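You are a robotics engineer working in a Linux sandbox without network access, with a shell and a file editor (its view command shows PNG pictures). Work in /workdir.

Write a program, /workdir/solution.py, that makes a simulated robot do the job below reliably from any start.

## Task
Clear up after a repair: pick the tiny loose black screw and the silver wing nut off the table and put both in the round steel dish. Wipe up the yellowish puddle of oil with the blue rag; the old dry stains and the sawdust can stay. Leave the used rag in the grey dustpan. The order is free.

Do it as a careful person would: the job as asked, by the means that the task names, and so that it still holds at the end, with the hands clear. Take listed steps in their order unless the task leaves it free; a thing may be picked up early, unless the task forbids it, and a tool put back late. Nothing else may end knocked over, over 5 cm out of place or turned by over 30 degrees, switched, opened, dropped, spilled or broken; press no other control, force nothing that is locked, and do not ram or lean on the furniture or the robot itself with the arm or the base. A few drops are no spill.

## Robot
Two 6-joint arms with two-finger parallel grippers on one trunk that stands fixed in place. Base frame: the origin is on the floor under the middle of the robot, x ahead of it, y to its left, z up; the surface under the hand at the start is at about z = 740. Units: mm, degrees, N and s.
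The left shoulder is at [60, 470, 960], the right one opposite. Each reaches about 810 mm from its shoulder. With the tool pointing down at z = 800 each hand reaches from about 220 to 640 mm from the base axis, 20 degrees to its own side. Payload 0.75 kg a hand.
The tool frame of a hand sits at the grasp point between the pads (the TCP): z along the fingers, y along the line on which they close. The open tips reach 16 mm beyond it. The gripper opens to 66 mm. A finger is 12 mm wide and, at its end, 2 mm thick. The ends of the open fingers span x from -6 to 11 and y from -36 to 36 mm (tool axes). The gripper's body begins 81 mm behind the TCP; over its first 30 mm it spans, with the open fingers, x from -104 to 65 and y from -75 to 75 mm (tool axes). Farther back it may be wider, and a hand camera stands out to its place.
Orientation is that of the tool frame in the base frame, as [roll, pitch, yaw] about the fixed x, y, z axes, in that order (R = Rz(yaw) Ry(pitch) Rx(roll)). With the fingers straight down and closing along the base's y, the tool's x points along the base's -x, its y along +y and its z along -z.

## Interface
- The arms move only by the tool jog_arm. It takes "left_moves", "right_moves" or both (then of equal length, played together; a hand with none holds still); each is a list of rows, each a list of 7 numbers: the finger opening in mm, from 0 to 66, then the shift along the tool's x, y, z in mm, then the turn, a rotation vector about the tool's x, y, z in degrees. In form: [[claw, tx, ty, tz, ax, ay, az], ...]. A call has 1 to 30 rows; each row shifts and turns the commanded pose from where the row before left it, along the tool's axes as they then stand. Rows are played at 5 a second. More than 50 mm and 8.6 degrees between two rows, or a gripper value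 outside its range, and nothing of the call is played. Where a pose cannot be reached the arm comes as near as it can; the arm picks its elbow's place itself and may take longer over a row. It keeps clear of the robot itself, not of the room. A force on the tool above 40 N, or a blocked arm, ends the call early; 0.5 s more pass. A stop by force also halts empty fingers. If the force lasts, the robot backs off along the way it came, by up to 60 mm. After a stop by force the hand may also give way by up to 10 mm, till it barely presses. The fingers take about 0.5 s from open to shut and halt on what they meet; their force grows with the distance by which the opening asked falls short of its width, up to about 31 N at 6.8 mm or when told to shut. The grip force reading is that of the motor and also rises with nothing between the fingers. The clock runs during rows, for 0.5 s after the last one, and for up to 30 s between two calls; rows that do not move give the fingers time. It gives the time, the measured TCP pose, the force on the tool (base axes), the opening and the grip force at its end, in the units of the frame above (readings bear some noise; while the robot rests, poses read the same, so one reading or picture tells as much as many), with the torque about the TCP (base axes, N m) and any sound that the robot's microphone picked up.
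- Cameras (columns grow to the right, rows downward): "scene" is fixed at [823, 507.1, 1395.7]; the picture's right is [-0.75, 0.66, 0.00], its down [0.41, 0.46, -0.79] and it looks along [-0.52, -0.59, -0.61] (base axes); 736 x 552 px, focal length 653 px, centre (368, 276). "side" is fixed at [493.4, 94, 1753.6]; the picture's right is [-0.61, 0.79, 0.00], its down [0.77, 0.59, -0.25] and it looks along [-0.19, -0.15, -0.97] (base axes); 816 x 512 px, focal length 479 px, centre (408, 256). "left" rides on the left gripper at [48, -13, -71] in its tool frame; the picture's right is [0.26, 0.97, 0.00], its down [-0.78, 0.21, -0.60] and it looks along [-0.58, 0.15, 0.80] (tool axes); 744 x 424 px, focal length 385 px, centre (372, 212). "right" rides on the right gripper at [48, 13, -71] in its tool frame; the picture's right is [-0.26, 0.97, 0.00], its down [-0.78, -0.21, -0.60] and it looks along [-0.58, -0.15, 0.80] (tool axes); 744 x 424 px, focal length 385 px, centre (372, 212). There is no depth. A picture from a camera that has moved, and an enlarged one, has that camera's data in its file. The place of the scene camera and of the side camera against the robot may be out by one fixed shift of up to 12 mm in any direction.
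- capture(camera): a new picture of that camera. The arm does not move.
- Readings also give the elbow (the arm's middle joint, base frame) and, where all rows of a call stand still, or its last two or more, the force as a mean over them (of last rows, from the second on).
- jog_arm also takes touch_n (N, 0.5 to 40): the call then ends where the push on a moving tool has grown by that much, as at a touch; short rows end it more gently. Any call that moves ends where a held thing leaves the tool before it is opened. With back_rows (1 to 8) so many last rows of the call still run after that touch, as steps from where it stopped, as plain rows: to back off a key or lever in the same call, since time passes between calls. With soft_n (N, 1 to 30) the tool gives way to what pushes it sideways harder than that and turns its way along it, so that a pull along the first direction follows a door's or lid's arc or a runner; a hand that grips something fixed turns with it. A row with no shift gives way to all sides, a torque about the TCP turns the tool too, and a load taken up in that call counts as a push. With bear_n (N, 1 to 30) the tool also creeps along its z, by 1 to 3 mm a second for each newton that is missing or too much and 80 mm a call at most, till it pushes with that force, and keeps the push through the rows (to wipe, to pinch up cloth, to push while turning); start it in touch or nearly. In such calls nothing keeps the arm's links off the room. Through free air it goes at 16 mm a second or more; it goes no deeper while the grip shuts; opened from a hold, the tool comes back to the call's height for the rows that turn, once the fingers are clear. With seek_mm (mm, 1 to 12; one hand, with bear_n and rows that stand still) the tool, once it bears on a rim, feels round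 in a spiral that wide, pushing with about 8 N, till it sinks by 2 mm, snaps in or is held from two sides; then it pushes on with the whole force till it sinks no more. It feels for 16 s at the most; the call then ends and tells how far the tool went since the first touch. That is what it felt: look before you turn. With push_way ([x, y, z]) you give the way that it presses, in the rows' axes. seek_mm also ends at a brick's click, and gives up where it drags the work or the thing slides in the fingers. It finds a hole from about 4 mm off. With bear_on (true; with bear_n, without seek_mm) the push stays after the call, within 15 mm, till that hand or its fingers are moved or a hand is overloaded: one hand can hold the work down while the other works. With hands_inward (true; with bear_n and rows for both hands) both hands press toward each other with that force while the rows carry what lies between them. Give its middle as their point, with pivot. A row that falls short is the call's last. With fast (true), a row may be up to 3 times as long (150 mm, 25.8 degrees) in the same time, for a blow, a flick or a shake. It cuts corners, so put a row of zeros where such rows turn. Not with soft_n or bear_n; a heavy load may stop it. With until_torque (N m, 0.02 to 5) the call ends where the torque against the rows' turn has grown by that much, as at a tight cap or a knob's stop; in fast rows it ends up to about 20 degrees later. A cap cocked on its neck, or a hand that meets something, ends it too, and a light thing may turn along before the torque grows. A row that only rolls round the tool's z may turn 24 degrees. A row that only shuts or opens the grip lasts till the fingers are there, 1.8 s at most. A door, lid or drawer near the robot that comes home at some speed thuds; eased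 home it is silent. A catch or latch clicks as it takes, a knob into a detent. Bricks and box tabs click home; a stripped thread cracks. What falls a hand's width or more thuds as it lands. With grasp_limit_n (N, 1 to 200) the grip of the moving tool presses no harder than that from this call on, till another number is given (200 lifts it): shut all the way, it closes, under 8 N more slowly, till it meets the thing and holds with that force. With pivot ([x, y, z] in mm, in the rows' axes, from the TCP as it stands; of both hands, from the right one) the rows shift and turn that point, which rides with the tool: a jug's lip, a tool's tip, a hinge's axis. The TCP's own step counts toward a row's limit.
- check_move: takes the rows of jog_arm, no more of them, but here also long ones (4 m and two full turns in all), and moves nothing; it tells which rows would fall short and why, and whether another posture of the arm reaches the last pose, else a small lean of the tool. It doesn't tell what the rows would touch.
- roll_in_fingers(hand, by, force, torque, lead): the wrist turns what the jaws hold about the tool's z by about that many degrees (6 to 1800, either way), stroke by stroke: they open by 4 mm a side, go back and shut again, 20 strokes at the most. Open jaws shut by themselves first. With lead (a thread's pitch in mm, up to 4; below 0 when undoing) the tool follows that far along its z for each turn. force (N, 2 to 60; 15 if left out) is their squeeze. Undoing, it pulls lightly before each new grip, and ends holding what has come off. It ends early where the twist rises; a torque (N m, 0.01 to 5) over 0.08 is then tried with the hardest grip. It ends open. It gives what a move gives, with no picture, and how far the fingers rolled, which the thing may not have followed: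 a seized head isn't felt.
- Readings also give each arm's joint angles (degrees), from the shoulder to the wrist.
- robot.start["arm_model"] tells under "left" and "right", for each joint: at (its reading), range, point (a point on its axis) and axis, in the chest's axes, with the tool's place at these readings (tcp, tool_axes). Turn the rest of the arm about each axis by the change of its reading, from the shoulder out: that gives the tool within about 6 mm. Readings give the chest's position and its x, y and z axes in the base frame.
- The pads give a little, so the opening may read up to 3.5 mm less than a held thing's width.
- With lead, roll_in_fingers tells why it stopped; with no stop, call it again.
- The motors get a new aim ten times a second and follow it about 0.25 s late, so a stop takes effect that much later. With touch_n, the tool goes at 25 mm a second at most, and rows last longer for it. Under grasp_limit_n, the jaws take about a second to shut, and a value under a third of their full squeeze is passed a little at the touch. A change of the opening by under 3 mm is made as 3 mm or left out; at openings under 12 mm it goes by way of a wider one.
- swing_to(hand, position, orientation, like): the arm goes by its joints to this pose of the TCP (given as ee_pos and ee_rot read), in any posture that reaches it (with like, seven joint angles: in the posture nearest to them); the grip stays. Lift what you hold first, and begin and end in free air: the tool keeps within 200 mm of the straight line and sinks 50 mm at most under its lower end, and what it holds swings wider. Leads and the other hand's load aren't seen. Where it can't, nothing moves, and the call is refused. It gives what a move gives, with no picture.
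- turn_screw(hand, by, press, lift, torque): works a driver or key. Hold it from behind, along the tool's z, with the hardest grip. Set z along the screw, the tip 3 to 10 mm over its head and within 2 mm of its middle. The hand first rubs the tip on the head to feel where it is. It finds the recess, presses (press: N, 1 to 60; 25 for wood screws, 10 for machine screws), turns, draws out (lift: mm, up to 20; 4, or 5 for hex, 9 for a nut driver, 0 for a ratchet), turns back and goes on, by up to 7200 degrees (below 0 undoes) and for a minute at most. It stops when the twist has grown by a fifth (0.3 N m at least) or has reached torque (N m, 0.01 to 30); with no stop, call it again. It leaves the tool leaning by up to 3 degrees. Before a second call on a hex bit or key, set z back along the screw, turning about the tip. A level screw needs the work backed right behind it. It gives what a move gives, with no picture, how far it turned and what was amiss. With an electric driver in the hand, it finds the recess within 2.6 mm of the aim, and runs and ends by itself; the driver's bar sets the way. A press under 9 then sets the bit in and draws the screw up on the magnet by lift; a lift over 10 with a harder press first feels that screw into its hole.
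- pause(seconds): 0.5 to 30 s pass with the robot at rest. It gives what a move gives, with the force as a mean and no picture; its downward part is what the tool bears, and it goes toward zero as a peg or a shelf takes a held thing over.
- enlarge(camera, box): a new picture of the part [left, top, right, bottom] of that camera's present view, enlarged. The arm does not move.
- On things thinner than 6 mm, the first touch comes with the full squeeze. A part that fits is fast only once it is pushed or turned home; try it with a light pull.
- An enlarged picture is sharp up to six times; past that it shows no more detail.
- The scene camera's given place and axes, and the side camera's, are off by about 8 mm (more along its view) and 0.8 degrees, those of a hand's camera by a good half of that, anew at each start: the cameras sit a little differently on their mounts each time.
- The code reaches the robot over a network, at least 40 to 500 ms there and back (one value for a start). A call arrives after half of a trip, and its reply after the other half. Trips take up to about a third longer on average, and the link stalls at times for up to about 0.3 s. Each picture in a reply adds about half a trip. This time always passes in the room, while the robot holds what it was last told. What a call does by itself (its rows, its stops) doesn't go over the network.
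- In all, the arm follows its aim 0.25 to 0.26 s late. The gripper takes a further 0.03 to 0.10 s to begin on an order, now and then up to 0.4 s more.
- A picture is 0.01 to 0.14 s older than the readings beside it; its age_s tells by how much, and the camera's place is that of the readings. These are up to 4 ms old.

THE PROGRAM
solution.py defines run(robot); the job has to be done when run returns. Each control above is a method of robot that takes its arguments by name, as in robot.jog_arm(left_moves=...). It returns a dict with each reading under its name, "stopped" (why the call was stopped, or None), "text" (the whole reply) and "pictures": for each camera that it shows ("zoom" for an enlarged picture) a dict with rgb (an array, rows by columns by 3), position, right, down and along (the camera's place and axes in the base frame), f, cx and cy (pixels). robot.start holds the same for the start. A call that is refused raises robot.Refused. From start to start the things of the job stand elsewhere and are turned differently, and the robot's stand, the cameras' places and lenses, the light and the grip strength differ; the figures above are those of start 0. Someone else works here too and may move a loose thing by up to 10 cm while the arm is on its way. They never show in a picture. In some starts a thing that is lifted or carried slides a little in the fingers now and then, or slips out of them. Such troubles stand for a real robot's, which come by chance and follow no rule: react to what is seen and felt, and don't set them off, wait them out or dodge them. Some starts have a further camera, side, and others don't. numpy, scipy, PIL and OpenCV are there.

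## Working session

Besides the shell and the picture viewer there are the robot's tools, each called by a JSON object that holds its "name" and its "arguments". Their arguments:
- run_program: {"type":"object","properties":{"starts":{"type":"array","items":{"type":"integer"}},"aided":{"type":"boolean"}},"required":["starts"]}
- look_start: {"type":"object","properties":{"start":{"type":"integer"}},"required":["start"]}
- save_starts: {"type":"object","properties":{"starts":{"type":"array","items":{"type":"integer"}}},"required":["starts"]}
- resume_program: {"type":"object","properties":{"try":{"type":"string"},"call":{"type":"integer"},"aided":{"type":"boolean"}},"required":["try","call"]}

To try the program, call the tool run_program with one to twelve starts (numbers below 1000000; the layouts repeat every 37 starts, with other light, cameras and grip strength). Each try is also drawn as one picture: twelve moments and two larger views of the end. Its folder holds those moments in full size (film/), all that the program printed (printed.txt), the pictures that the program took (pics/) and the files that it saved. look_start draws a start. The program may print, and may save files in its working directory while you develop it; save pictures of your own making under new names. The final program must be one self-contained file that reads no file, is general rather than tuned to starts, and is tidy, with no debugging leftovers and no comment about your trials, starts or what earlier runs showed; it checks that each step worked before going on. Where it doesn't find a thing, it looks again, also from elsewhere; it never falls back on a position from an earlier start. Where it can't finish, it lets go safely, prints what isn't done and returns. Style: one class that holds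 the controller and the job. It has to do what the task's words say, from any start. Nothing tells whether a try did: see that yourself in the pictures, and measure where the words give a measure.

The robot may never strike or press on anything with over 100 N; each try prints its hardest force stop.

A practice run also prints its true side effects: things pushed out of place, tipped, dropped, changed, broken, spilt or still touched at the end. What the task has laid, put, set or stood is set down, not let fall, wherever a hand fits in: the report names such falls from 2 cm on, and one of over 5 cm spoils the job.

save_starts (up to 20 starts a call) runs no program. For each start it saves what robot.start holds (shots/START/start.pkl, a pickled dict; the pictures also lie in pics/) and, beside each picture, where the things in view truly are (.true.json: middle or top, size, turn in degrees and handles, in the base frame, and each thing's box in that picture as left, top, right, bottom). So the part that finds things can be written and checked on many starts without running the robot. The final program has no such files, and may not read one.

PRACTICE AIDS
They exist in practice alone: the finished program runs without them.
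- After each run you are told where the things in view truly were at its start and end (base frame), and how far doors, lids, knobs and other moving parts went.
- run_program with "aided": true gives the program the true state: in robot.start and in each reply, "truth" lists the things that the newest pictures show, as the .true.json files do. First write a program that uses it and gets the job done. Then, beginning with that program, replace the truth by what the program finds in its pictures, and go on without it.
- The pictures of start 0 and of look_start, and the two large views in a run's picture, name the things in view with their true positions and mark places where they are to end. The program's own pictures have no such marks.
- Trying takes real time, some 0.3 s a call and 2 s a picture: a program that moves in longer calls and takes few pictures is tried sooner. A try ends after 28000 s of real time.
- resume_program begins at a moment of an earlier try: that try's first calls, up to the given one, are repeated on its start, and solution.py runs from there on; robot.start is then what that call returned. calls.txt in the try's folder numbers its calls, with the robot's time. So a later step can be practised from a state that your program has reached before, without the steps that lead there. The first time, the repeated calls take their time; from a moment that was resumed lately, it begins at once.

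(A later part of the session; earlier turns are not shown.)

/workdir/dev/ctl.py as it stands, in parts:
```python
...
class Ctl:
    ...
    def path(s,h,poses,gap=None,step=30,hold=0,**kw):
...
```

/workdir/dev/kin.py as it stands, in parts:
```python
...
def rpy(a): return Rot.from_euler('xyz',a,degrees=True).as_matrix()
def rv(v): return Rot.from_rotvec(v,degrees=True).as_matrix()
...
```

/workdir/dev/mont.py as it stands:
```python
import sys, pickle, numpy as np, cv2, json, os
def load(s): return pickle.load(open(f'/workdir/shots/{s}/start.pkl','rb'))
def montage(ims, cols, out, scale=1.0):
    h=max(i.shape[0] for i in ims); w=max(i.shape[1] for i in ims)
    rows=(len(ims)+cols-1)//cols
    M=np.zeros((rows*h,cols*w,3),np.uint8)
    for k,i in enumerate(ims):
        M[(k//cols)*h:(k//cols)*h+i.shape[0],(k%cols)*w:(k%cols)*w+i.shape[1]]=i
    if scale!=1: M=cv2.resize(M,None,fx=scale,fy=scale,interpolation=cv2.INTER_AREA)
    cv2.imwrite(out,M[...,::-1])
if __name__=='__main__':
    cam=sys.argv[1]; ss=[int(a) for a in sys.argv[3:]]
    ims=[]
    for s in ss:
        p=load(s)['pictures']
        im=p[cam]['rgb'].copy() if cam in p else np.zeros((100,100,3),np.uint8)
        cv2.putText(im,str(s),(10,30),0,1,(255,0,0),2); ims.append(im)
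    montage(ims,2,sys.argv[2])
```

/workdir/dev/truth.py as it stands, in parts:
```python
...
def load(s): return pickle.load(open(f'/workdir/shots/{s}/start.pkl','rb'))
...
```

View /workdir/view/a.png

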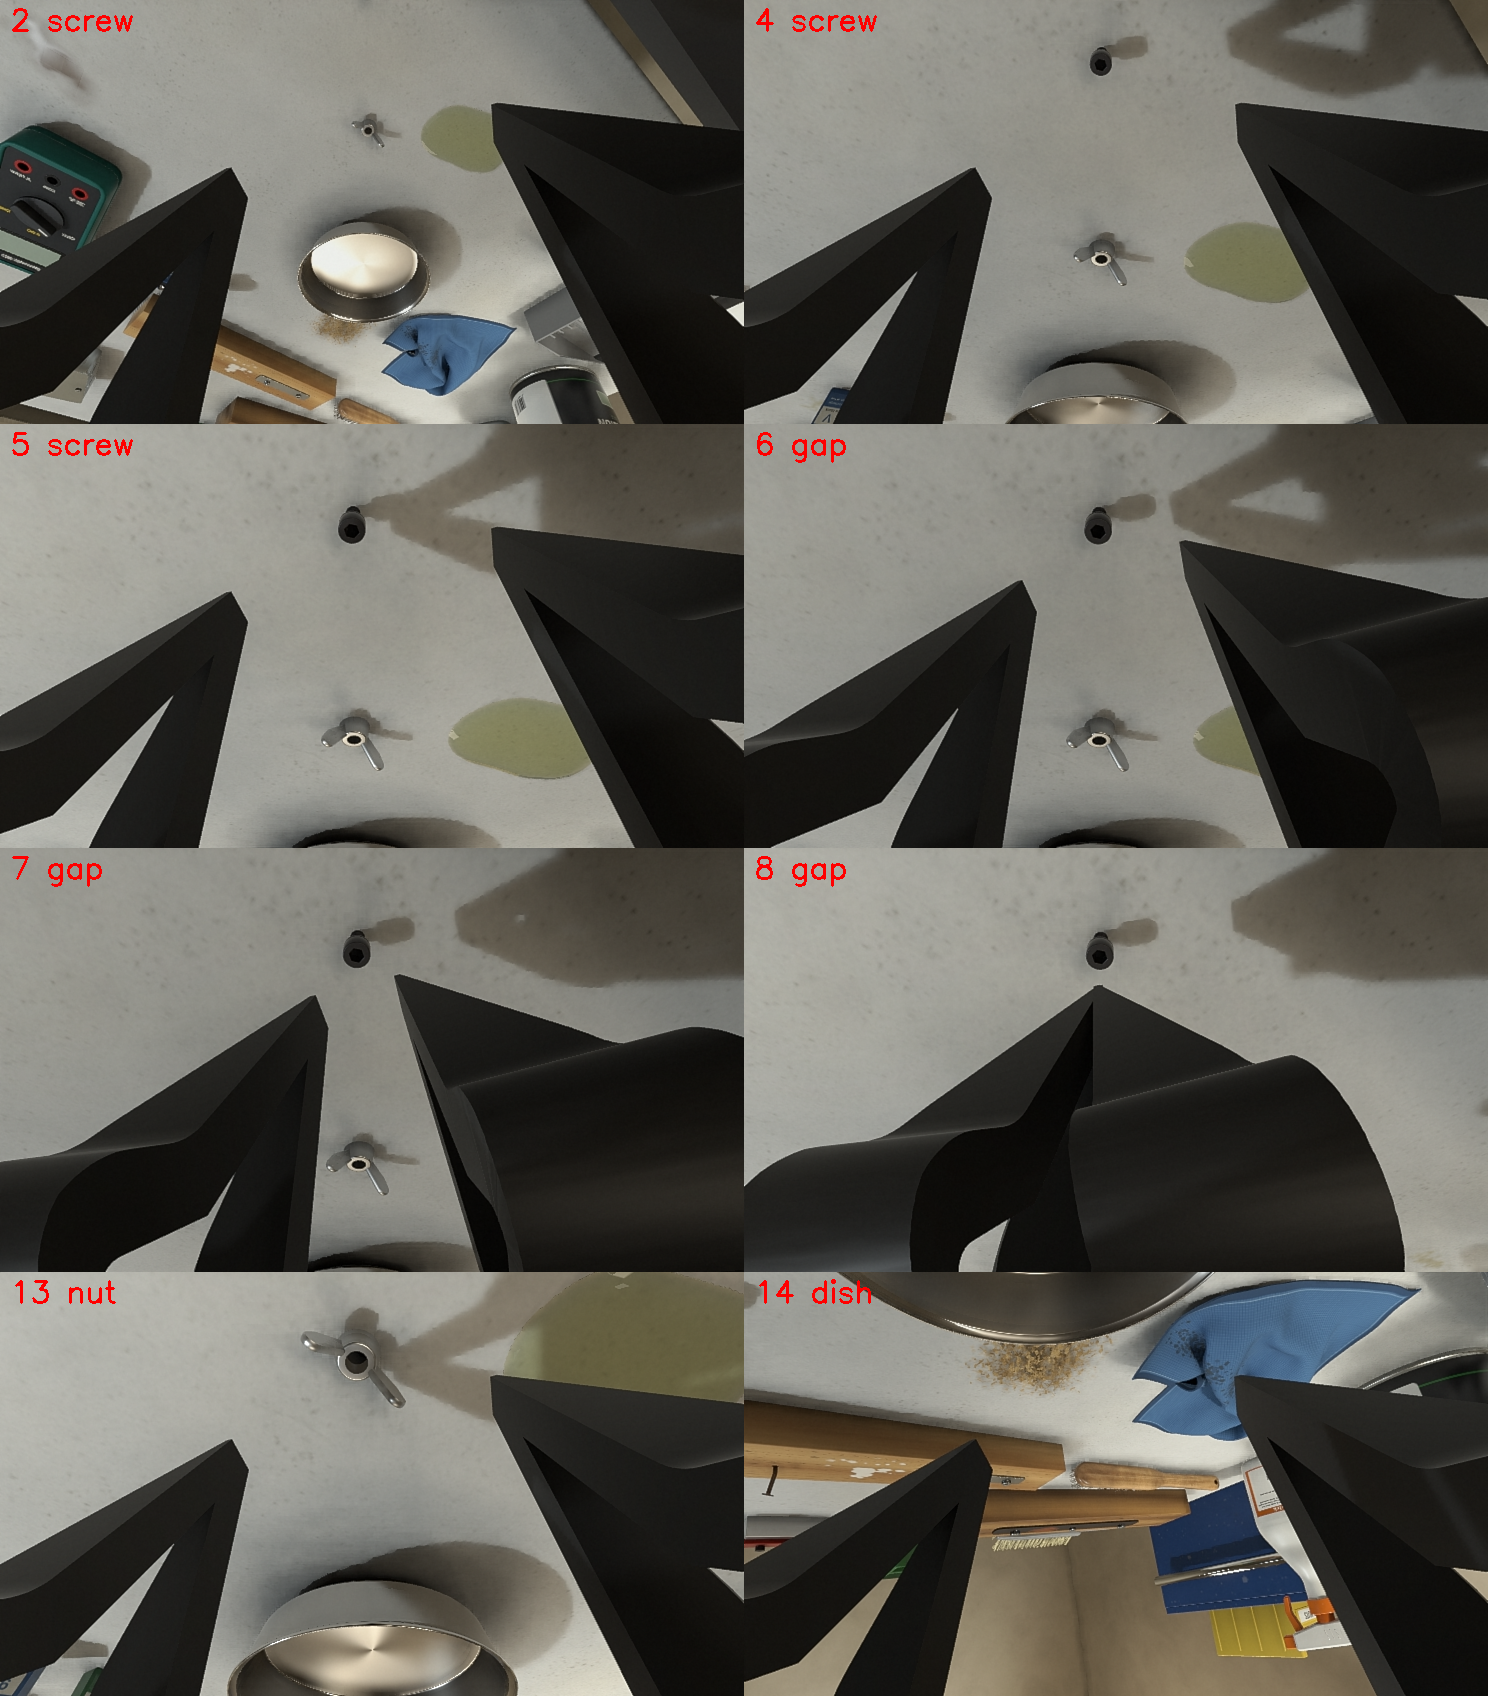

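```bash
cd /workdir; cat > dev/an3.py <<'E'
import sys,pickle; sys.path.insert(0,'/workdir/dev')
from kin import *
from scipy.optimize import least_squares
np.set_printoptions(precision=1,suppress=True,linewidth=170)
for s in (2,10,12):
    S=pickle.load(open(f'/workdir/runs/006_start{s}/shots.pkl','rb'))
    for i,sh in enumerate(S):
        if sh['cam'] not in('left','right') or sh['tag']=='gap': continue
        p=sh['pic']; X=[];U=[]
        for t in sh['truth']:
            if 'box' in t and 'size' in t and max(t['size'])<60 and 'centre' in t:
                b=t['box']
                if b[0]>1 and b[1]>1 and b[2]<742 and b[3]<422:
                    sz=np.array(t['size'])/2; C=np.array([[a,b_,c] for a in(-1,1) for b_ in(-1,1) for c in(-1,1)])*sz
                    if t.get('tilt',0)>5: C=C*0
                    X.append(C@rv([0,0,t['yaw']]).T+t['centre']); U.append([(b[0]+b[2])/2,(b[1]+b[3])/2])
        if not X: continue
        A=np.array([p['right'],p['down'],p['along']])
        def res(x):
            d=(np.array(X)-p['position']-x[3:])@rv(x[:3])@A.T; u=p['f']*d[...,:2]/d[...,2:]+[p['cx'],p['cy']]
            return np.r_[(((u.max(1)+u.min(1))/2-U)/1.5).ravel(),x[:3]/5,x[3:]/8]
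        o=least_squares(res,np.zeros(6),loss='soft_l1'); R=rpy(sh['r'][sh['cam']+'_ee_rot'])
        print(s,i,sh['cam'],sh['tag'],np.array(sh['r'][sh['cam']+'_ee_pos']),len(X),'rot(tool)',R.T@o.x[:3],'shift',o.x[3:],'res %.1f'%np.abs(o.fun[:-6]).mean())
E
python3 dev/an3.py
```

```text
(no output)
```

```bash
cd /workdir; python3 - <<'E'
import pickle
S=pickle.load(open('/workdir/runs/006_start2/shots.pkl','rb'))
print(S[2]['truth'][:3])
E
ls runs/006_start2/pics | head -20
```

```text
[{'name': 'hex socket screw', 'centre': [282.0, -156.0, 748.0], 'size': [8.0, 8.0, 16.0], 'yaw': -123.0, 'tilt': 0, 'foot_top_z': [740.0, 755.0]}, {'name': 'steel parts dish', 'centre': [507.0, 18.0, 761.0], 'size': [150.0, 146.0, 42.0], 'yaw': 18.0, 'tilt': 0, 'foot_top_z': [740.0, 782.0]}, {'name': 'wing nut', 'centre': [371.0, -86.0, 750.0], 'size': [38.0, 12.0, 19.0], 'yaw': 90.0, 'tilt': 0, 'foot_top_z': [740.0, 759.0]}]
000_left.json
000_left.png
000_right.json
000_right.png
000_scene.json
000_scene.png
000_side.json
000_side.png
004_scene.json
004_scene.png
005_side.json
005_side.png
007_right.json
007_right.png
010_right.json
010_right.png
012_right.json
012_right.png
014_right.json
014_right.png
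```

```bash
cd /workdir; cat > dev/an3.py <<'E'
import sys,pickle,cv2; sys.path.insert(0,'/workdir/dev')
from kin import *
from scipy.optimize import least_squares
from mont import montage
np.set_printoptions(precision=1,suppress=True,linewidth=170)
def proj(p,X):
    d=(X-p['position'])@np.array([p['right'],p['down'],p['along']]).T
    return p['f']*d[...,:2]/d[...,2:]+[p['cx'],p['cy']],d[...,2]
def rect(p,x0,x1,y0,y1,z,res=1.):
    gx,gy=np.meshgrid(np.arange(x0,x1,res),np.arange(y0,y1,res),indexing='ij')
    u,d=proj(p,np.dstack([gx,gy,np.full_like(gx,z)])); u[d<10]=-10
    return cv2.remap(p['rgb'],(u-.5).astype(np.float32),None,cv2.INTER_LINEAR)
if __name__=='__main__':
    S=pickle.load(open(f'/workdir/runs/006_start{sys.argv[1]}/shots.pkl','rb'))
    ims=[]
    for i in (0,1,2,3,10,11,15,16):
        im=rect(S[i]['pic'],200.,700,-300.,300,740.); g=cv2.cvtColor(im,cv2.COLOR_RGB2GRAY).astype(np.float32)
        hp=(cv2.GaussianBlur(g,(0,0),1.5)-cv2.GaussianBlur(g,(0,0),8))/(cv2.GaussianBlur(g,(0,0),8)+10)
        ims.append(np.dstack([np.clip(128+hp*3000,0,255).astype(np.uint8)]*3))
    montage(ims,3,'/workdir/view/a.png',.85)
E
python3 dev/an3.py 2
```

```text
(no output)
```

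View /workdir/view/a.png

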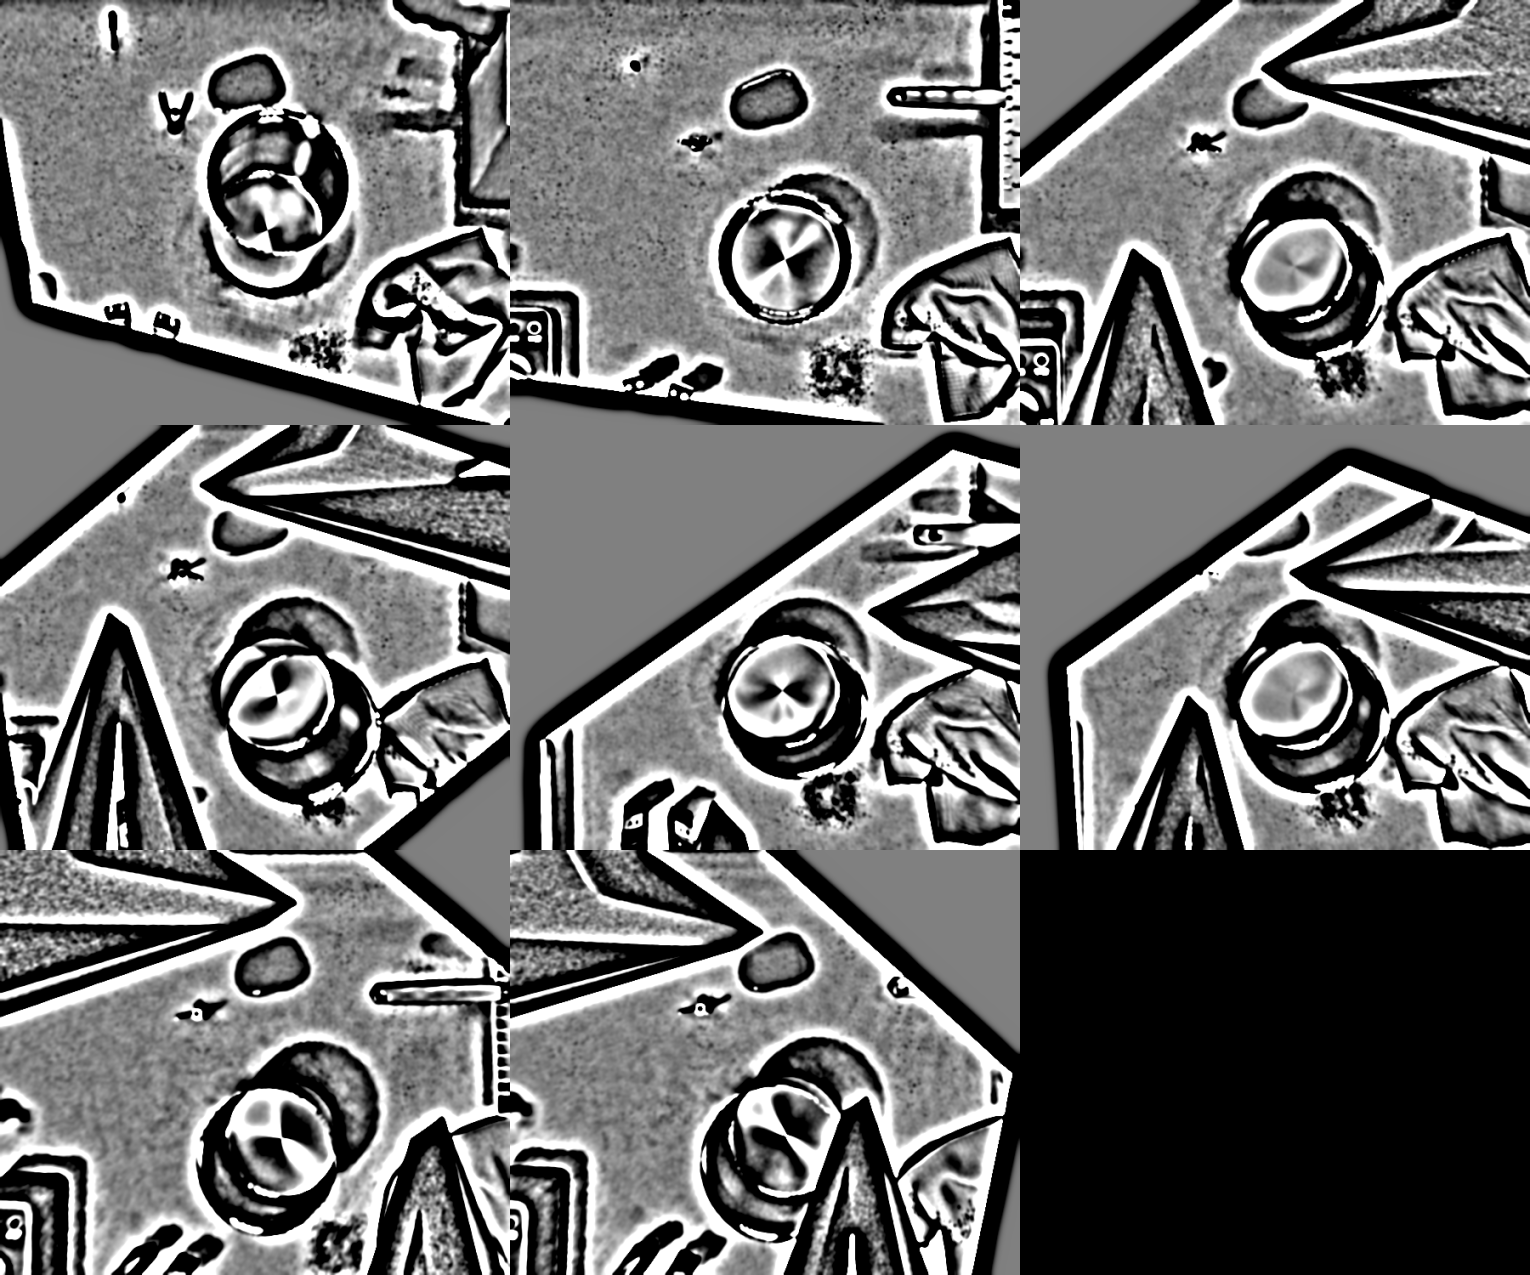

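```bash
cd /workdir; cat > dev/an4.py <<'E'
import sys,pickle,cv2,time; sys.path.insert(0,'/workdir/dev')
from kin import *
from an3 import proj,rect
from scipy.optimize import least_squares
np.set_printoptions(precision=1,suppress=True,linewidth=170)
def fix(p,x):
    q=dict(p); R=rv(x[:3]); q['position']=p['position']+x[3:]
    for k in('right','down','along'): q[k]=R@p[k]
    return q
def back(p,u,z=740):
    d=p['along']+((u[...,:1]-p['cx'])*p['right']+(u[...,1:]-p['cy'])*p['down'])/p['f']
    return p['position']+d*(z-p['position'][2])/d[...,2:]
X0,X1,Y0,Y1=150.,750.,-450.,450.
def grain(p,res=1.25):
    im=rect(p,X0,X1,Y0,Y1,740.,res); g=np.log(cv2.cvtColor(im.astype(np.float32),cv2.COLOR_RGB2GRAY)+3)
    a=cv2.GaussianBlur(g,(0,0),1.0); hp=a-cv2.GaussianBlur(g,(0,0),3.5)
    bad=(cv2.GaussianBlur(np.abs(hp),(0,0),2)>.022)|(a<np.log(60))
    bad=cv2.dilate(bad.astype(np.uint8),np.ones((5,5)))>0
    hp=np.clip(hp,-.03,.03); hp[bad]=0
    return hp,~bad
def match(pa,pb,A,B,res=1.25,S=36,H=20):
    (a,ma),(b,mb)=A,B; bp=cv2.copyMakeBorder(b,S,S,S,S,0); U=[];V=[]
    for i in range(H,a.shape[0]-H,H):
        for j in range(H,a.shape[1]-H,H):
            if ma[i-H:i+H,j-H:j+H].mean()<.7 or mb[i-H:i+H,j-H:j+H].mean()<.3: continue
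            c=cv2.matchTemplate(bp[i-H:i+H+2*S,j-H:j+H+2*S],a[i-H:i+H,j-H:j+H],cv2.TM_CCORR)
            k=np.unravel_index(c.argmax(),c.shape)
            if min(k)<1 or max(k)>2*S-1: continue
            f=lambda l,m,r:.5*(l-r)/(l-2*m+r)
            U.append([i-.5,j-.5]);V.append([i-.5+k[0]-S+f(*c[k[0]-1:k[0]+2,k[1]]),j-.5+k[1]-S+f(*c[k[0],k[1]-1:k[1]+2])])
    if len(U)<8: return None
    U=np.array(U);V=np.array(V); M,inl=cv2.estimateAffine2D(U,V,ransacReprojThreshold=2.)
    if M is None: return None
    inl=inl.ravel()>0
    if inl.sum()<8 or np.abs(M[:,:2]-np.eye(2)).max()>.2: return None
    W=lambda u:np.c_[u*res+[X0,Y0],np.full(len(u),740.)]
    return proj(pa,W(U[inl]))[0],proj(pb,W(V[inl]))[0],len(U)
if __name__=='__main__':
    S=pickle.load(open(f'/workdir/runs/006_start{sys.argv[1]}/shots.pkl','rb'))
    S=[s for s in S if s['tag'] not in('gap',)]; P=[s['pic'] for s in S]; x=np.zeros((len(P),6))
    for it in range(3):
        Q=[fix(p,a) for p,a in zip(P,x)]; G=[grain(q) for q in Q]; M={}
        for i in range(len(P)):
            for j in range(i):
                m=match(Q[i],Q[j],G[i],G[j],S=36 if it<2 else 10)
                if m: M[i,j]=m
        print(it,' '.join('%d-%d:%d/%d'%(*k,len(m[0]),m[2]) for k,m in M.items()) if it!=1 else '')
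        def res(x):
            x=x.reshape(-1,6); Q=[fix(p,a) for p,a in zip(P,x)]
            sg=np.array([[1,1,1,10,10,10] if s['cam'] in('scene','side') else [4,4,4,6,6,6] for s in S])
            return np.concatenate([(x/sg).ravel()]+[((back(Q[i],m[0])-back(Q[j],m[1]))[:,:2]).ravel()/1.0 for (i,j),m in M.items()])
        o=least_squares(res,x.ravel(),loss='soft_l1',max_nfev=30); x=o.x.reshape(-1,6)
    print('res',np.abs(o.fun[x.size:]).mean())
    for i,s in enumerate(S):
        h=s['cam']
        if h in('left','right'):
            R=rpy(s['r'][h+'_ee_rot']); t=np.array(s['r'][h+'_ee_pos']); c=s['pic']['position']
            print(i,h,t,'rot(tool)',R.T@x[i,:3],'rot(base)',x[i,:3],'cam shift',x[i,3:],'tcp shift',c+x[i,3:]+rv(x[i,:3])@(t-c)-t)
        else: print(i,h,x[i])
E
for s in 2 10 12; do python3 dev/an4.py $s; done
```

```text
0 1-0:137/217 2-0:76/97 2-1:106/136 3-0:58/71 3-1:78/88 3-2:90/97 4-0:33/40 4-1:45/53 4-2:45/52 4-3:46/54 5-0:9/14 5-1:21/23 5-2:22/23 5-3:23/23 5-4:20/23 6-0:19/27 6-1:46/64 6-2:51/54 6-3:27/33 6-4:12/15 7-0:29/37 7-1:43/62 7-2:51/59 7-3:27/33 7-4:15/17 7-5:14/14 7-6:45/54 8-0:12/16 8-1:18/20 8-2:19/22 8-3:15/18 8-4:9/10 8-5:9/9 8-7:19/20 9-8:8/8 10-1:10/12 10-2:17/23 10-3:11/13 10-6:14/17 10-7:16/21 11-0:42/102 11-1:86/168 11-2:50/108 11-3:35/83 11-4:24/47 11-5:17/26 11-6:15/65 11-7:31/73 11-8:17/42 11-9:11/26 12-0:41/79 12-1:75/131 12-2:49/89 12-3:38/77 12-4:27/43 12-5:21/27 12-6:22/41 12-7:34/48 12-8:22/37 12-9:13/22 12-11:115/135 13-1:8/21 13-2:16/29 13-3:9/14 13-6:12/23 13-7:14/28 13-10:14/18 13-11:11/24 14-1:8/9 14-2:15/17 14-3:12/15 14-6:8/11 14-7:9/15 14-10:12/13 14-11:9/14 14-12:8/8 14-13:15/15
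1 
2 1-0:201/222 2-0:89/98 2-1:126/132 3-0:62/70 3-1:81/84 3-2:89/95 4-0:41/44 4-1:52/54 4-2:49/53 4-3:48/53 5-0:13/17 5-1:21/21 5-2:19/19 5-3:19/21 5-4:18/21 6-0:31/36 6-1:59/61 6-2:50/52 6-3:32/35 6-4:14/15 7-0:32/37 7-1:55/56 7-2:52/56 7-3:30/31 7-4:16/18 7-5:14/14 7-6:44/49 8-0:13/15 8-1:18/20 8-2:18/20 8-3:16/17 8-4:11/11 8-5:9/9 8-7:19/21 9-2:8/8 9-3:8/8 9-4:8/8 9-7:8/8 9-8:8/8 10-1:12/14 10-2:22/26 10-3:16/18 10-6:16/19 10-7:20/23 10-8:9/9 11-0:101/108 11-1:162/168 11-2:106/112 11-3:81/93 11-4:58/61 11-5:31/32 11-6:50/54 11-7:76/81 11-8:43/49 11-9:25/28 11-10:13/16 12-0:79/82 12-1:126/126 12-2:86/89 12-3:76/76 12-4:49/50 12-5:27/27 12-6:32/34 12-7:52/52 12-8:35/35 12-9:22/23 12-11:118/126 13-0:9/9 13-1:20/20 13-2:27/29 13-3:21/22 13-6:21/22 13-7:25/27 13-8:12/13 13-10:21/21 13-11:18/24 13-12:11/12 14-1:9/9 14-2:16/16 14-3:15/15 14-6:8/8 14-7:12/12 14-8:12/12 14-10:12/12 14-11:14/15 14-12:11/11 14-13:15/15
res 0.20801387892313575
0 scene [ 1.2 -0.4 -0.2  2.8 -2.4 -3.5]
1 side [ -0.7  -0.1   0.1  -2.2   3.6 -20.2]
2 right [ 287.2 -156.8 1005.7] rot(tool) [ 0.1 -0.5  0.4] rot(base) [ 0.3 -0.4 -0.4] cam shift [ 1.6  2.  -5.6] tcp shift [ 2.3  2.1 -5.2]
3 right [ 285.6 -153.5  908.5] rot(tool) [ 0.1 -0.5  0.4] rot(base) [ 0.4 -0.4 -0.4] cam shift [ 1.3  2.4 -4.1] tcp shift [ 2.   2.6 -3.6]
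4 right [ 283.7 -152.2  837.8] rot(tool) [ 0.1 -0.5  0.4] rot(base) [ 0.3 -0.4 -0.4] cam shift [ 1.1  2.5 -2.9] tcp shift [ 1.8  2.6 -2.4]
5 right [ 283.5 -151.6  800.6] rot(tool) [ 0.1 -0.4  0.4] rot(base) [ 0.3 -0.3 -0.4] cam shift [ 1.1  2.9 -1.8] tcp shift [ 1.7  3.  -1.4]
6 right [ 370.2  -87.5 1006.4] rot(tool) [ 0.2 -0.5  0.5] rot(base) [ 0.4 -0.4 -0.5] cam shift [-0.2  2.  -5.4] tcp shift [ 0.6  1.9 -4.8]
7 right [372.7 -86.3 908.6] rot(tool) [ 0.1 -0.5  0.4] rot(base) [ 0.3 -0.4 -0.4] cam shift [ 0.1  1.7 -4.2] tcp shift [ 0.8  1.7 -3.7]
8 right [373.7 -83.3 840.9] rot(tool) [ 0.2 -0.4  0.4] rot(base) [ 0.2 -0.4 -0.5] cam shift [-0.3  2.1 -2.8] tcp shift [ 0.4  2.  -2.4]
9 right [374.8 -81.8 801. ] rot(tool) [ 0.2 -0.4  0.4] rot(base) [ 0.2 -0.4 -0.4] cam shift [-0.3  2.  -2.1] tcp shift [ 0.3  2.  -1.7]
10 right [508.2  20.4 869.9] rot(tool) [ 0.  -0.4  0.6] rot(base) [ 0.5 -0.1 -0.5] cam shift [-1.7  1.8 -2. ] tcp shift [-1.2  1.5 -1.5]
11 left [ 250.4  200.1 1051.9] rot(tool) [ 2.8 -0.8  0.5] rot(base) [-2.3  1.8 -0.5] cam shift [-1.2 -8.3 -6.9] tcp shift [ -3.7 -11.5  -6.7]
12 left [301.2 102.  956.7] rot(tool) [ 2.8 -0.8 -0. ] rot(base) [-2.2  1.9 -0. ] cam shift [-0.9 -6.8 -5.1] tcp shift [-3.2 -9.5 -4.9]
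13 left [449.6 202.7 955. ] rot(tool) [ 2.4 -0.8 -0.6] rot(base) [-2.4  0.8  0.1] cam shift [-1.1 -9.1 -5.6] tcp shift [ -1.9 -11.6  -5.2]
14 left [471.9 100.  908.7] rot(tool) [ 2.6 -0.7 -0.3] rot(base) [-2.4  1.2 -0.2] cam shift [ 0.2 -5.9 -4.2] tcp shift [-1.2 -8.6 -4. ]
0 1-0:276/367 2-0:50/124 2-1:56/152 3-0:25/79 3-1:31/81 3-2:86/98 4-0:8/57 4-1:22/56 4-2:57/66 4-3:63/68 5-1:11/37 5-2:37/38 5-3:37/39 5-4:39/39 7-2:8/9 7-6:8/9 10-0:72/166 10-1:108/204 10-3:11/75 11-0:72/131 11-1:78/148 11-2:12/103 11-10:141/144 12-1:14/23 12-10:8/14 13-10:9/12 13-12:10/12
1 
2 1-0:279/335 2-0:133/135 2-1:161/163 3-0:83/85 3-1:89/89 3-2:88/91 4-0:64/65 4-1:61/64 4-2:63/66 4-3:64/66 5-0:38/38 5-1:38/38 5-2:38/38 5-3:36/38 5-4:38/38 6-0:11/12 6-1:16/17 6-2:14/16 6-3:8/8 7-0:13/14 7-1:18/22 7-2:14/17 7-3:11/11 7-6:14/16 10-0:146/153 10-1:197/201 10-2:127/137 10-3:85/91 10-4:65/68 10-5:51/51 11-0:125/126 11-1:149/150 11-2:116/116 11-3:85/86 11-4:65/65 11-5:48/48 11-10:141/142 12-0:15/18 12-1:25/27 12-2:22/26 12-3:17/20 12-6:17/18 12-7:14/15 12-10:14/17 13-0:10/10 13-1:14/15 13-2:15/15 13-3:14/14 13-4:8/8 13-10:10/12 13-11:10/10 13-12:10/10
res 0.20777405717343936
0 scene [  0.3  -0.6   0.2 -23.9  20.6 -27.9]
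1 side [  0.1  -0.4   0.1  11.6   6.6 -44.7]
2 right [ 320.  -180.5 1009.2] rot(tool) [-4.8  0.5  5. ] rot(base) [ 2.9  3.9 -4.9] cam shift [-0.   1.9 -2.9] tcp shift [-2.4  1.9 -4.3]
3 right [ 323.2 -177.1  909.6] rot(tool) [-4.3  0.5  6.2] rot(base) [ 2.6  3.6 -6.1] cam shift [-0.1  3.3  1.2] tcp shift [-1.5  2.  -0.2]
4 right [ 323.9 -175.5  839.8] rot(tool) [-3.7  0.4  7.1] rot(base) [ 2.3  3.2 -7. ] cam shift [0.5 3.  3.5] tcp shift [-0.   0.6  2.2]
5 right [ 324.  -174.6  798.8] rot(tool) [-3.3  0.3  7.5] rot(base) [ 2.1  2.9 -7.4] cam shift [0.6 3.5 4.5] tcp shift [0.8 0.5 3.4]
6 right [ 424.    20.7 1011.6] rot(tool) [-1.6  0.4  7.8] rot(base) [ 3.6  5.6 -4.4] cam shift [-0.4 -9.2 -6. ] tcp shift [  2.4 -12.8  -8.3]
7 right [424.7  25.4 914.3] rot(tool) [-0.9  0.3  8.2] rot(base) [ 3.5  5.3 -5.2] cam shift [  3.8 -10.4  -1.3] tcp shift [  7.4 -14.9  -3.4]
8 right [425.1  25.1 843. ] rot(tool) [0. 0. 0.] rot(base) [-0.  0. -0.] cam shift [0. 0. 0.] tcp shift [0. 0. 0.]
9 right [426.4  25.6 803.5] rot(tool) [0. 0. 0.] rot(base) [-0.  0. -0.] cam shift [ 0. -0.  0.] tcp shift [0. 0. 0.]
10 left [ 250.   201.9 1053.6] rot(tool) [ 2.8 -0.2 -2.3] rot(base) [-1.8  2.2  2.3] cam shift [ 2.1 -3.1 -7.2] tcp shift [ 0.7 -3.8 -7.6]
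11 left [300.4 100.9 955.2] rot(tool) [ 2.8 -0.1 -2.5] rot(base) [-1.6  2.3  2.5] cam shift [ 1.4 -0.3 -3.1] tcp shift [ 0.1 -0.7 -3.7]
12 left [450.8 200.2 957.3] rot(tool) [ 2.3  0.1 -2.8] rot(base) [-2.3  1.7  2.3] cam shift [-3.9 -4.3 -4.3] tcp shift [-4.7 -4.4 -5. ]
13 left [471.8 101.  907.7] rot(tool) [ 2.5 -0.1 -2.8] rot(base) [-2.3  2.   2.3] cam shift [-3.7  1.1 -1.4] tcp shift [-4.6  0.8 -2. ]
0 1-0:197/257 2-0:36/62 2-1:65/96 3-0:35/56 3-1:43/83 3-2:83/89 4-0:24/35 4-1:19/41 4-2:37/43 4-3:41/45 5-0:13/24 5-1:13/22 5-2:21/25 5-3:20/24 5-4:25/25 6-0:36/73 6-1:40/67 6-2:38/44 6-3:32/38 6-4:16/16 6-5:9/9 7-0:32/59 7-1:32/59 7-2:39/43 7-3:36/41 7-4:15/20 7-5:13/18 7-6:50/57 8-0:12/25 8-1:10/26 8-2:9/13 8-6:14/19 8-7:21/28 10-0:11/25 10-1:12/22 10-2:19/22 10-3:16/22 10-6:21/26 10-7:22/24 11-0:66/134 11-1:63/178 11-2:20/101 11-3:18/81 11-4:8/58 11-6:18/75 11-7:13/68 11-10:9/32 12-0:42/71 12-1:40/115 12-2:15/72 12-3:15/63 12-4:12/44 12-6:12/30 12-7:8/32 12-11:46/111 13-0:20/45 13-1:19/38 13-6:13/48 13-7:10/36 13-10:8/26 13-11:18/46 14-0:21/30 14-1:29/30 14-6:13/24 14-7:10/26 14-10:9/18 14-11:19/29 14-13:27/31
1 
2 1-0:223/227 2-0:63/64 2-1:95/99 3-0:56/56 3-1:79/82 3-2:83/85 4-0:31/35 4-1:44/44 4-2:44/44 4-3:43/45 5-0:22/24 5-1:22/24 5-2:23/25 5-3:23/25 5-4:25/25 6-0:80/83 6-1:58/63 6-2:40/44 6-3:31/34 6-4:14/16 6-5:10/11 7-0:57/62 7-1:46/52 7-2:38/43 7-3:36/36 7-4:16/16 7-5:16/17 7-6:51/53 8-0:21/24 8-1:21/23 8-2:10/10 8-6:13/16 8-7:21/24 10-0:26/26 10-1:20/21 10-2:21/23 10-3:18/18 10-6:24/27 10-7:24/25 10-8:9/9 11-0:95/128 11-1:125/176 11-2:78/96 11-3:70/84 11-4:40/53 11-5:17/32 11-6:43/66 11-7:53/66 11-8:34/46 11-10:23/29 12-0:61/66 12-1:86/106 12-2:71/81 12-3:59/64 12-4:39/43 12-5:28/32 12-6:20/25 12-7:21/28 12-8:16/22 12-9:11/13 12-10:8/9 12-11:54/95 13-0:45/51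 13-1:34/37 13-2:20/26 13-3:22/24 13-6:44/48 13-7:37/44 13-8:15/17 13-10:33/33 13-11:25/36 14-0:27/28 14-1:29/29 14-2:16/17 14-3:13/16 14-6:25/27 14-7:23/25 14-8:11/13 14-10:19/20 14-11:21/29 14-12:8/11 14-13:29/29
res 0.2943444180431312
0 scene [ -0.6   0.5   0.3   1.6  43.5 -34.5]
1 side [  0.    0.1   0.4 -12.1 -10.3 -62.6]
2 right [ 360.2 -257.  1005.2] rot(tool) [-1.3 -0.1  2.4] rot(base) [ 1.1  0.7 -2.4] cam shift [  0.6  11.6 -12. ] tcp shift [  0.4  11.  -12.3]
3 right [ 361.  -255.1  907.3] rot(tool) [-1.  -0.1  2.8] rot(base) [ 0.9  0.6 -2.8] cam shift [ 0.1 11.8 -6.4] tcp shift [ 0.4 10.5 -6.5]
4 right [ 362.4 -252.6  835.5] rot(tool) [-1.  -0.1  3.1] rot(base) [ 0.9  0.5 -3. ] cam shift [ 0.4 10.8 -1.8] tcp shift [ 0.7  9.4 -1.9]
5 right [ 364.3 -250.5  795.2] rot(tool) [-1.1 -0.2  3.1] rot(base) [ 1.   0.5 -3.1] cam shift [0.9 9.8 0.8] tcp shift [1.3 8.4 0.6]
6 right [ 368.6 -106.5 1006.4] rot(tool) [-1.1  0.1  2.5] rot(base) [ 0.9  1.2 -2.2] cam shift [ -1.5   1.6 -12.3] tcp shift [ -1.4   0.8 -12.8]
7 right [ 368.3 -103.6  909.7] rot(tool) [-1.1  0.1  2.6] rot(base) [ 0.7  0.9 -2.6] cam shift [-0.6  1.5 -6.1] tcp shift [-0.4  0.4 -6.4]
8 right [ 370.  -103.3  839.7] rot(tool) [-1.   0.1  2.9] rot(base) [ 0.6  0.9 -2.9] cam shift [-0.8  1.6 -1.7] tcp shift [-0.4  0.2 -2. ]
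9 right [ 371.7 -102.3  799.8] rot(tool) [-3.2  1.3 -1.2] rot(base) [1.  3.3 1.3] cam shift [ 2.1 -6.   5.3] tcp shift [-2.6 -3.8  3.6]
10 right [494.7 -58.5 869.8] rot(tool) [-1.2  0.1  2.8] rot(base) [ 1.4  1.4 -2.3] cam shift [-7.8 -1.6 -4. ] tcp shift [-7.7 -2.6 -4.6]
11 left [ 250.9  202.8 1055.5] rot(tool) [ 1.4 -0.4 -2.5] rot(base) [-1.2  0.9  2.5] cam shift [  8.6 -15.5 -22.7] tcp shift [  8.9 -15.3 -22.6]
12 left [299.4 100.8 959.2] rot(tool) [ 1.4 -0.4 -2.7] rot(base) [-1.1  0.9  2.7] cam shift [  6.6  -9.9 -16.3] tcp shift [  7.   -9.5 -16.3]
13 left [451.4 198.5 959.8] rot(tool) [ 1.1 -0.2 -2.8] rot(base) [-1.5  0.8  2.6] cam shift [ -1.6 -12.9 -16.3] tcp shift [ -1.3 -12.  -16.4]
14 left [470.8 100.6 911.4] rot(tool) [ 1.3 -0.4 -2.8] rot(base) [-1.6  1.   2.5] cam shift [ -2.1  -7.2 -13.4] tcp shift [ -1.8  -6.6 -13.4]
```

```bash
cd /workdir; python3 - <<'E'
import sys,pickle,cv2; sys.path.insert(0,'/workdir/dev')
from mont import *
S=pickle.load(open('runs/006_start10/shots.pkl','rb'))
print([(i,s['cam'],s['tag']) for i,s in enumerate(S) if s['tag']=='gap'])
ims=[]
for i in (9,7,21,19):
    im=S[i]['pic']['rgb'][80:280,180:580].astype(float); im=255*(im/255)**.5
    ims.append(cv2.resize(im.astype(np.uint8),None,fx=2,fy=2,interpolation=cv2.INTER_CUBIC))
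montage(ims,2,'view/a.png')
E
```

```text
[(6, 'right', 'gap'), (7, 'right', 'gap'), (8, 'right', 'gap'), (9, 'right', 'gap'), (18, 'left', 'gap'), (19, 'left', 'gap'), (20, 'left', 'gap'), (21, 'left', 'gap')]
```

View /workdir/view/a.png

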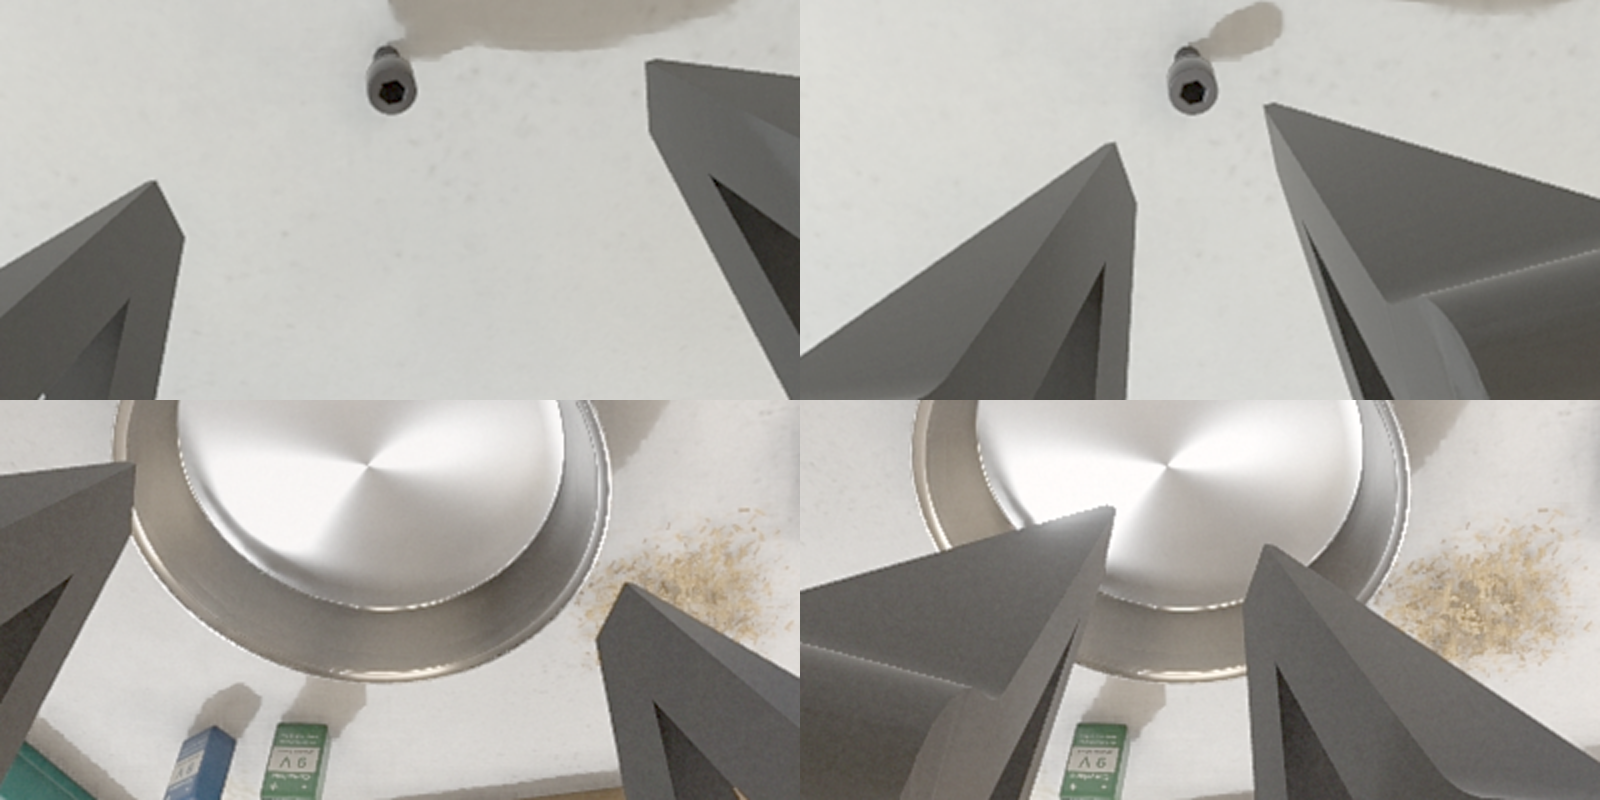

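```bash
cd /workdir; cat > dev/an5.py <<'E'
import sys,pickle,cv2,time; sys.path.insert(0,'/workdir/dev')
from kin import *
from scipy.optimize import least_squares
np.set_printoptions(precision=2,suppress=True,linewidth=170)
D=[]
for k,s in enumerate((2,10,12)):
    S=pickle.load(open(f'/workdir/runs/006_start{s}/shots.pkl','rb'))
    for i in (6,7,9):
        sh=S[i];p=sh['pic'];R=rpy(sh['r']['right_ee_rot']);t=np.array(sh['r']['right_ee_pos'])
        A=np.array([p['right'],p['down'],p['along']])@R; c=R.T@(p['position']-t)
        if i==9: print(c,A.ravel().round(4),p['f'])
        g=cv2.cvtColor(p['rgb'],cv2.COLOR_RGB2GRAY).astype(np.float32)
        D.append((k,sh['r']['right_finger_gap']/2,g))
A=np.array([[-.2588,.9659,0],[-.7796,-.2089,-.5904],[-.5703,-.1528,.8071]])
A0=np.array([p['right'],p['down'],p['along']])@R; A=A0; c0=np.array([48.,13,-71])
def outline(m,g,s):
    w,a,b,th,e=m; L=22
    return np.array([[w+a*L,s*(g+e+th+b*L),16-L],[w,s*(g+e+th),16],[w,s*(g+e),16],[-w,s*(g+e),16],[-w-a*L,s*(g+e),16-L]])
def pr(X,x):
    d=(X-c0-x[:3])@rv(x[3:])@A.T; return 384.6*d[:,:2]/d[:,2:]+[372,212]
def samples(m,x,g,s):
    U=pr(outline(m,g,s),x); P=[];N=[]
    for i,n in((0,10),(2,6),(3,10)):
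        d=U[i+1]-U[i]; nn=np.array([d[1],-d[0]])/np.linalg.norm(d)*(-s)
        for t in np.linspace(.12,.88,n): P.append(U[i]+t*d);N.append(nn)
    return np.array(P),np.array(N)
v=np.r_[5.5,.3,.25,1.5,0,np.zeros(18)]
for rng in(20,12,6,4,3):
    obs=[]
    for k,g,im in D:
        for s in(1,-1):
            P,N=samples(v[:5],v[5+6*k:11+6*k],g,s); ts=np.arange(-rng,rng+.01,.25)
            pts=P[:,None]+ts[None,:,None]*N[:,None]
            pf=cv2.remap(cv2.GaussianBlur(im,(0,0),.8),(pts-.5).astype(np.float32),None,cv2.INTER_LINEAR); d=pf[:,4:]-pf[:,:-4]
            obs.append(pts[np.arange(len(P)),d.argmax(1)+2])
    def res(v):
        o=[];j=0
        for k,g,im in D:
            for s in(1,-1):
                P,N=samples(v[:5],v[5+6*k:11+6*k],g,s); o.append(((obs[j]-P)*N).sum(1)/.3);j+=1
        return np.concatenate(o+[v[5:]/np.tile([2.5,2.5,2.5,.3,.3,.3],3)])
    o=least_squares(res,v,loss='cauchy');v=o.x; print(v[:5],np.median(np.abs(o.fun))*.3)
print(v[5:].reshape(3,6))
E
python3 dev/an5.py
```

```text
[ 47.93  12.67 -70.79] [-0.26  0.97 -0.   -0.78 -0.21 -0.6  -0.58 -0.15  0.8 ] 384.6
[ 48.15  12.73 -70.49] [-0.26  0.97  0.   -0.78 -0.2  -0.6  -0.58 -0.15  0.8 ] 384.6
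[ 48.2   12.87 -70.87] [-0.25  0.97 -0.   -0.78 -0.2  -0.6  -0.58 -0.15  0.8 ] 384.6
[ 5.66  0.17  0.39 -0.62  0.96] 0.3327983493990324
[5.23 0.16 0.39 0.63 0.32] 0.2667674374850679
[5.16 0.17 0.4  0.8  0.25] 0.26536027809575774
[5.2  0.17 0.4  0.75 0.3 ] 0.285490823337258
[5.14 0.17 0.39 0.9  0.25] 0.2703144994284322
[[ -7.22   0.77  -2.38  -0.54   2.43  -0.25]
 [ -3.63  -2.81  -8.12  -0.45   3.05  -0.07]
 [ -1.84  -1.39 -11.97  -0.9    2.73  -0.36]]
```

```bash
cd /workdir; python3 - <<'E'
s=open('dev/an5.py').read()
s=s.replace("w,a,b,th,e=m; L=22","w,a,b,th,a2=m; L=22; e=0").replace("[-w-a*L,s*(g+e),16-L]","[-w-a2*L,s*(g+e),16-L]").replace("v=np.r_[5.5,.3,.25,1.5,0,","v=np.r_[5.5,.2,.39,1.5,.2,").replace("c0=np.array([48.,13,-71])","c0=np.array([48.,12.8,-70.7])")
open('dev/an5.py','w').write(s)
E
python3 dev/an5.py | tail -5;  sed -i 's/w,a,b,th,a2=m; L=22; e=0/w,a,b,th,a2=m; L=22; e=.3/' dev/an5.py;  python3 dev/an5.py | tail -4
```

```text
[5.06 0.21 0.41 1.45 0.11] 0.24485150140135398
[5.03 0.21 0.41 1.47 0.11] 0.2453165856471714
[[-3.52  1.3   0.18 -0.31 -0.21 -0.2 ]
 [ 0.57 -2.44 -5.23 -0.32  0.24 -0.07]
 [ 2.41 -0.65 -9.09 -0.64  0.01 -0.25]]
[5.23 0.22 0.39 0.9  0.11] 0.25602719148042535
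[[ -2.74   0.59  -0.84  -0.75  -0.39  -0.36]
 [  1.03  -2.82  -6.23  -0.54   0.23  -0.13]
 [  3.02  -1.22 -10.14  -0.93  -0.06  -0.37]]
```

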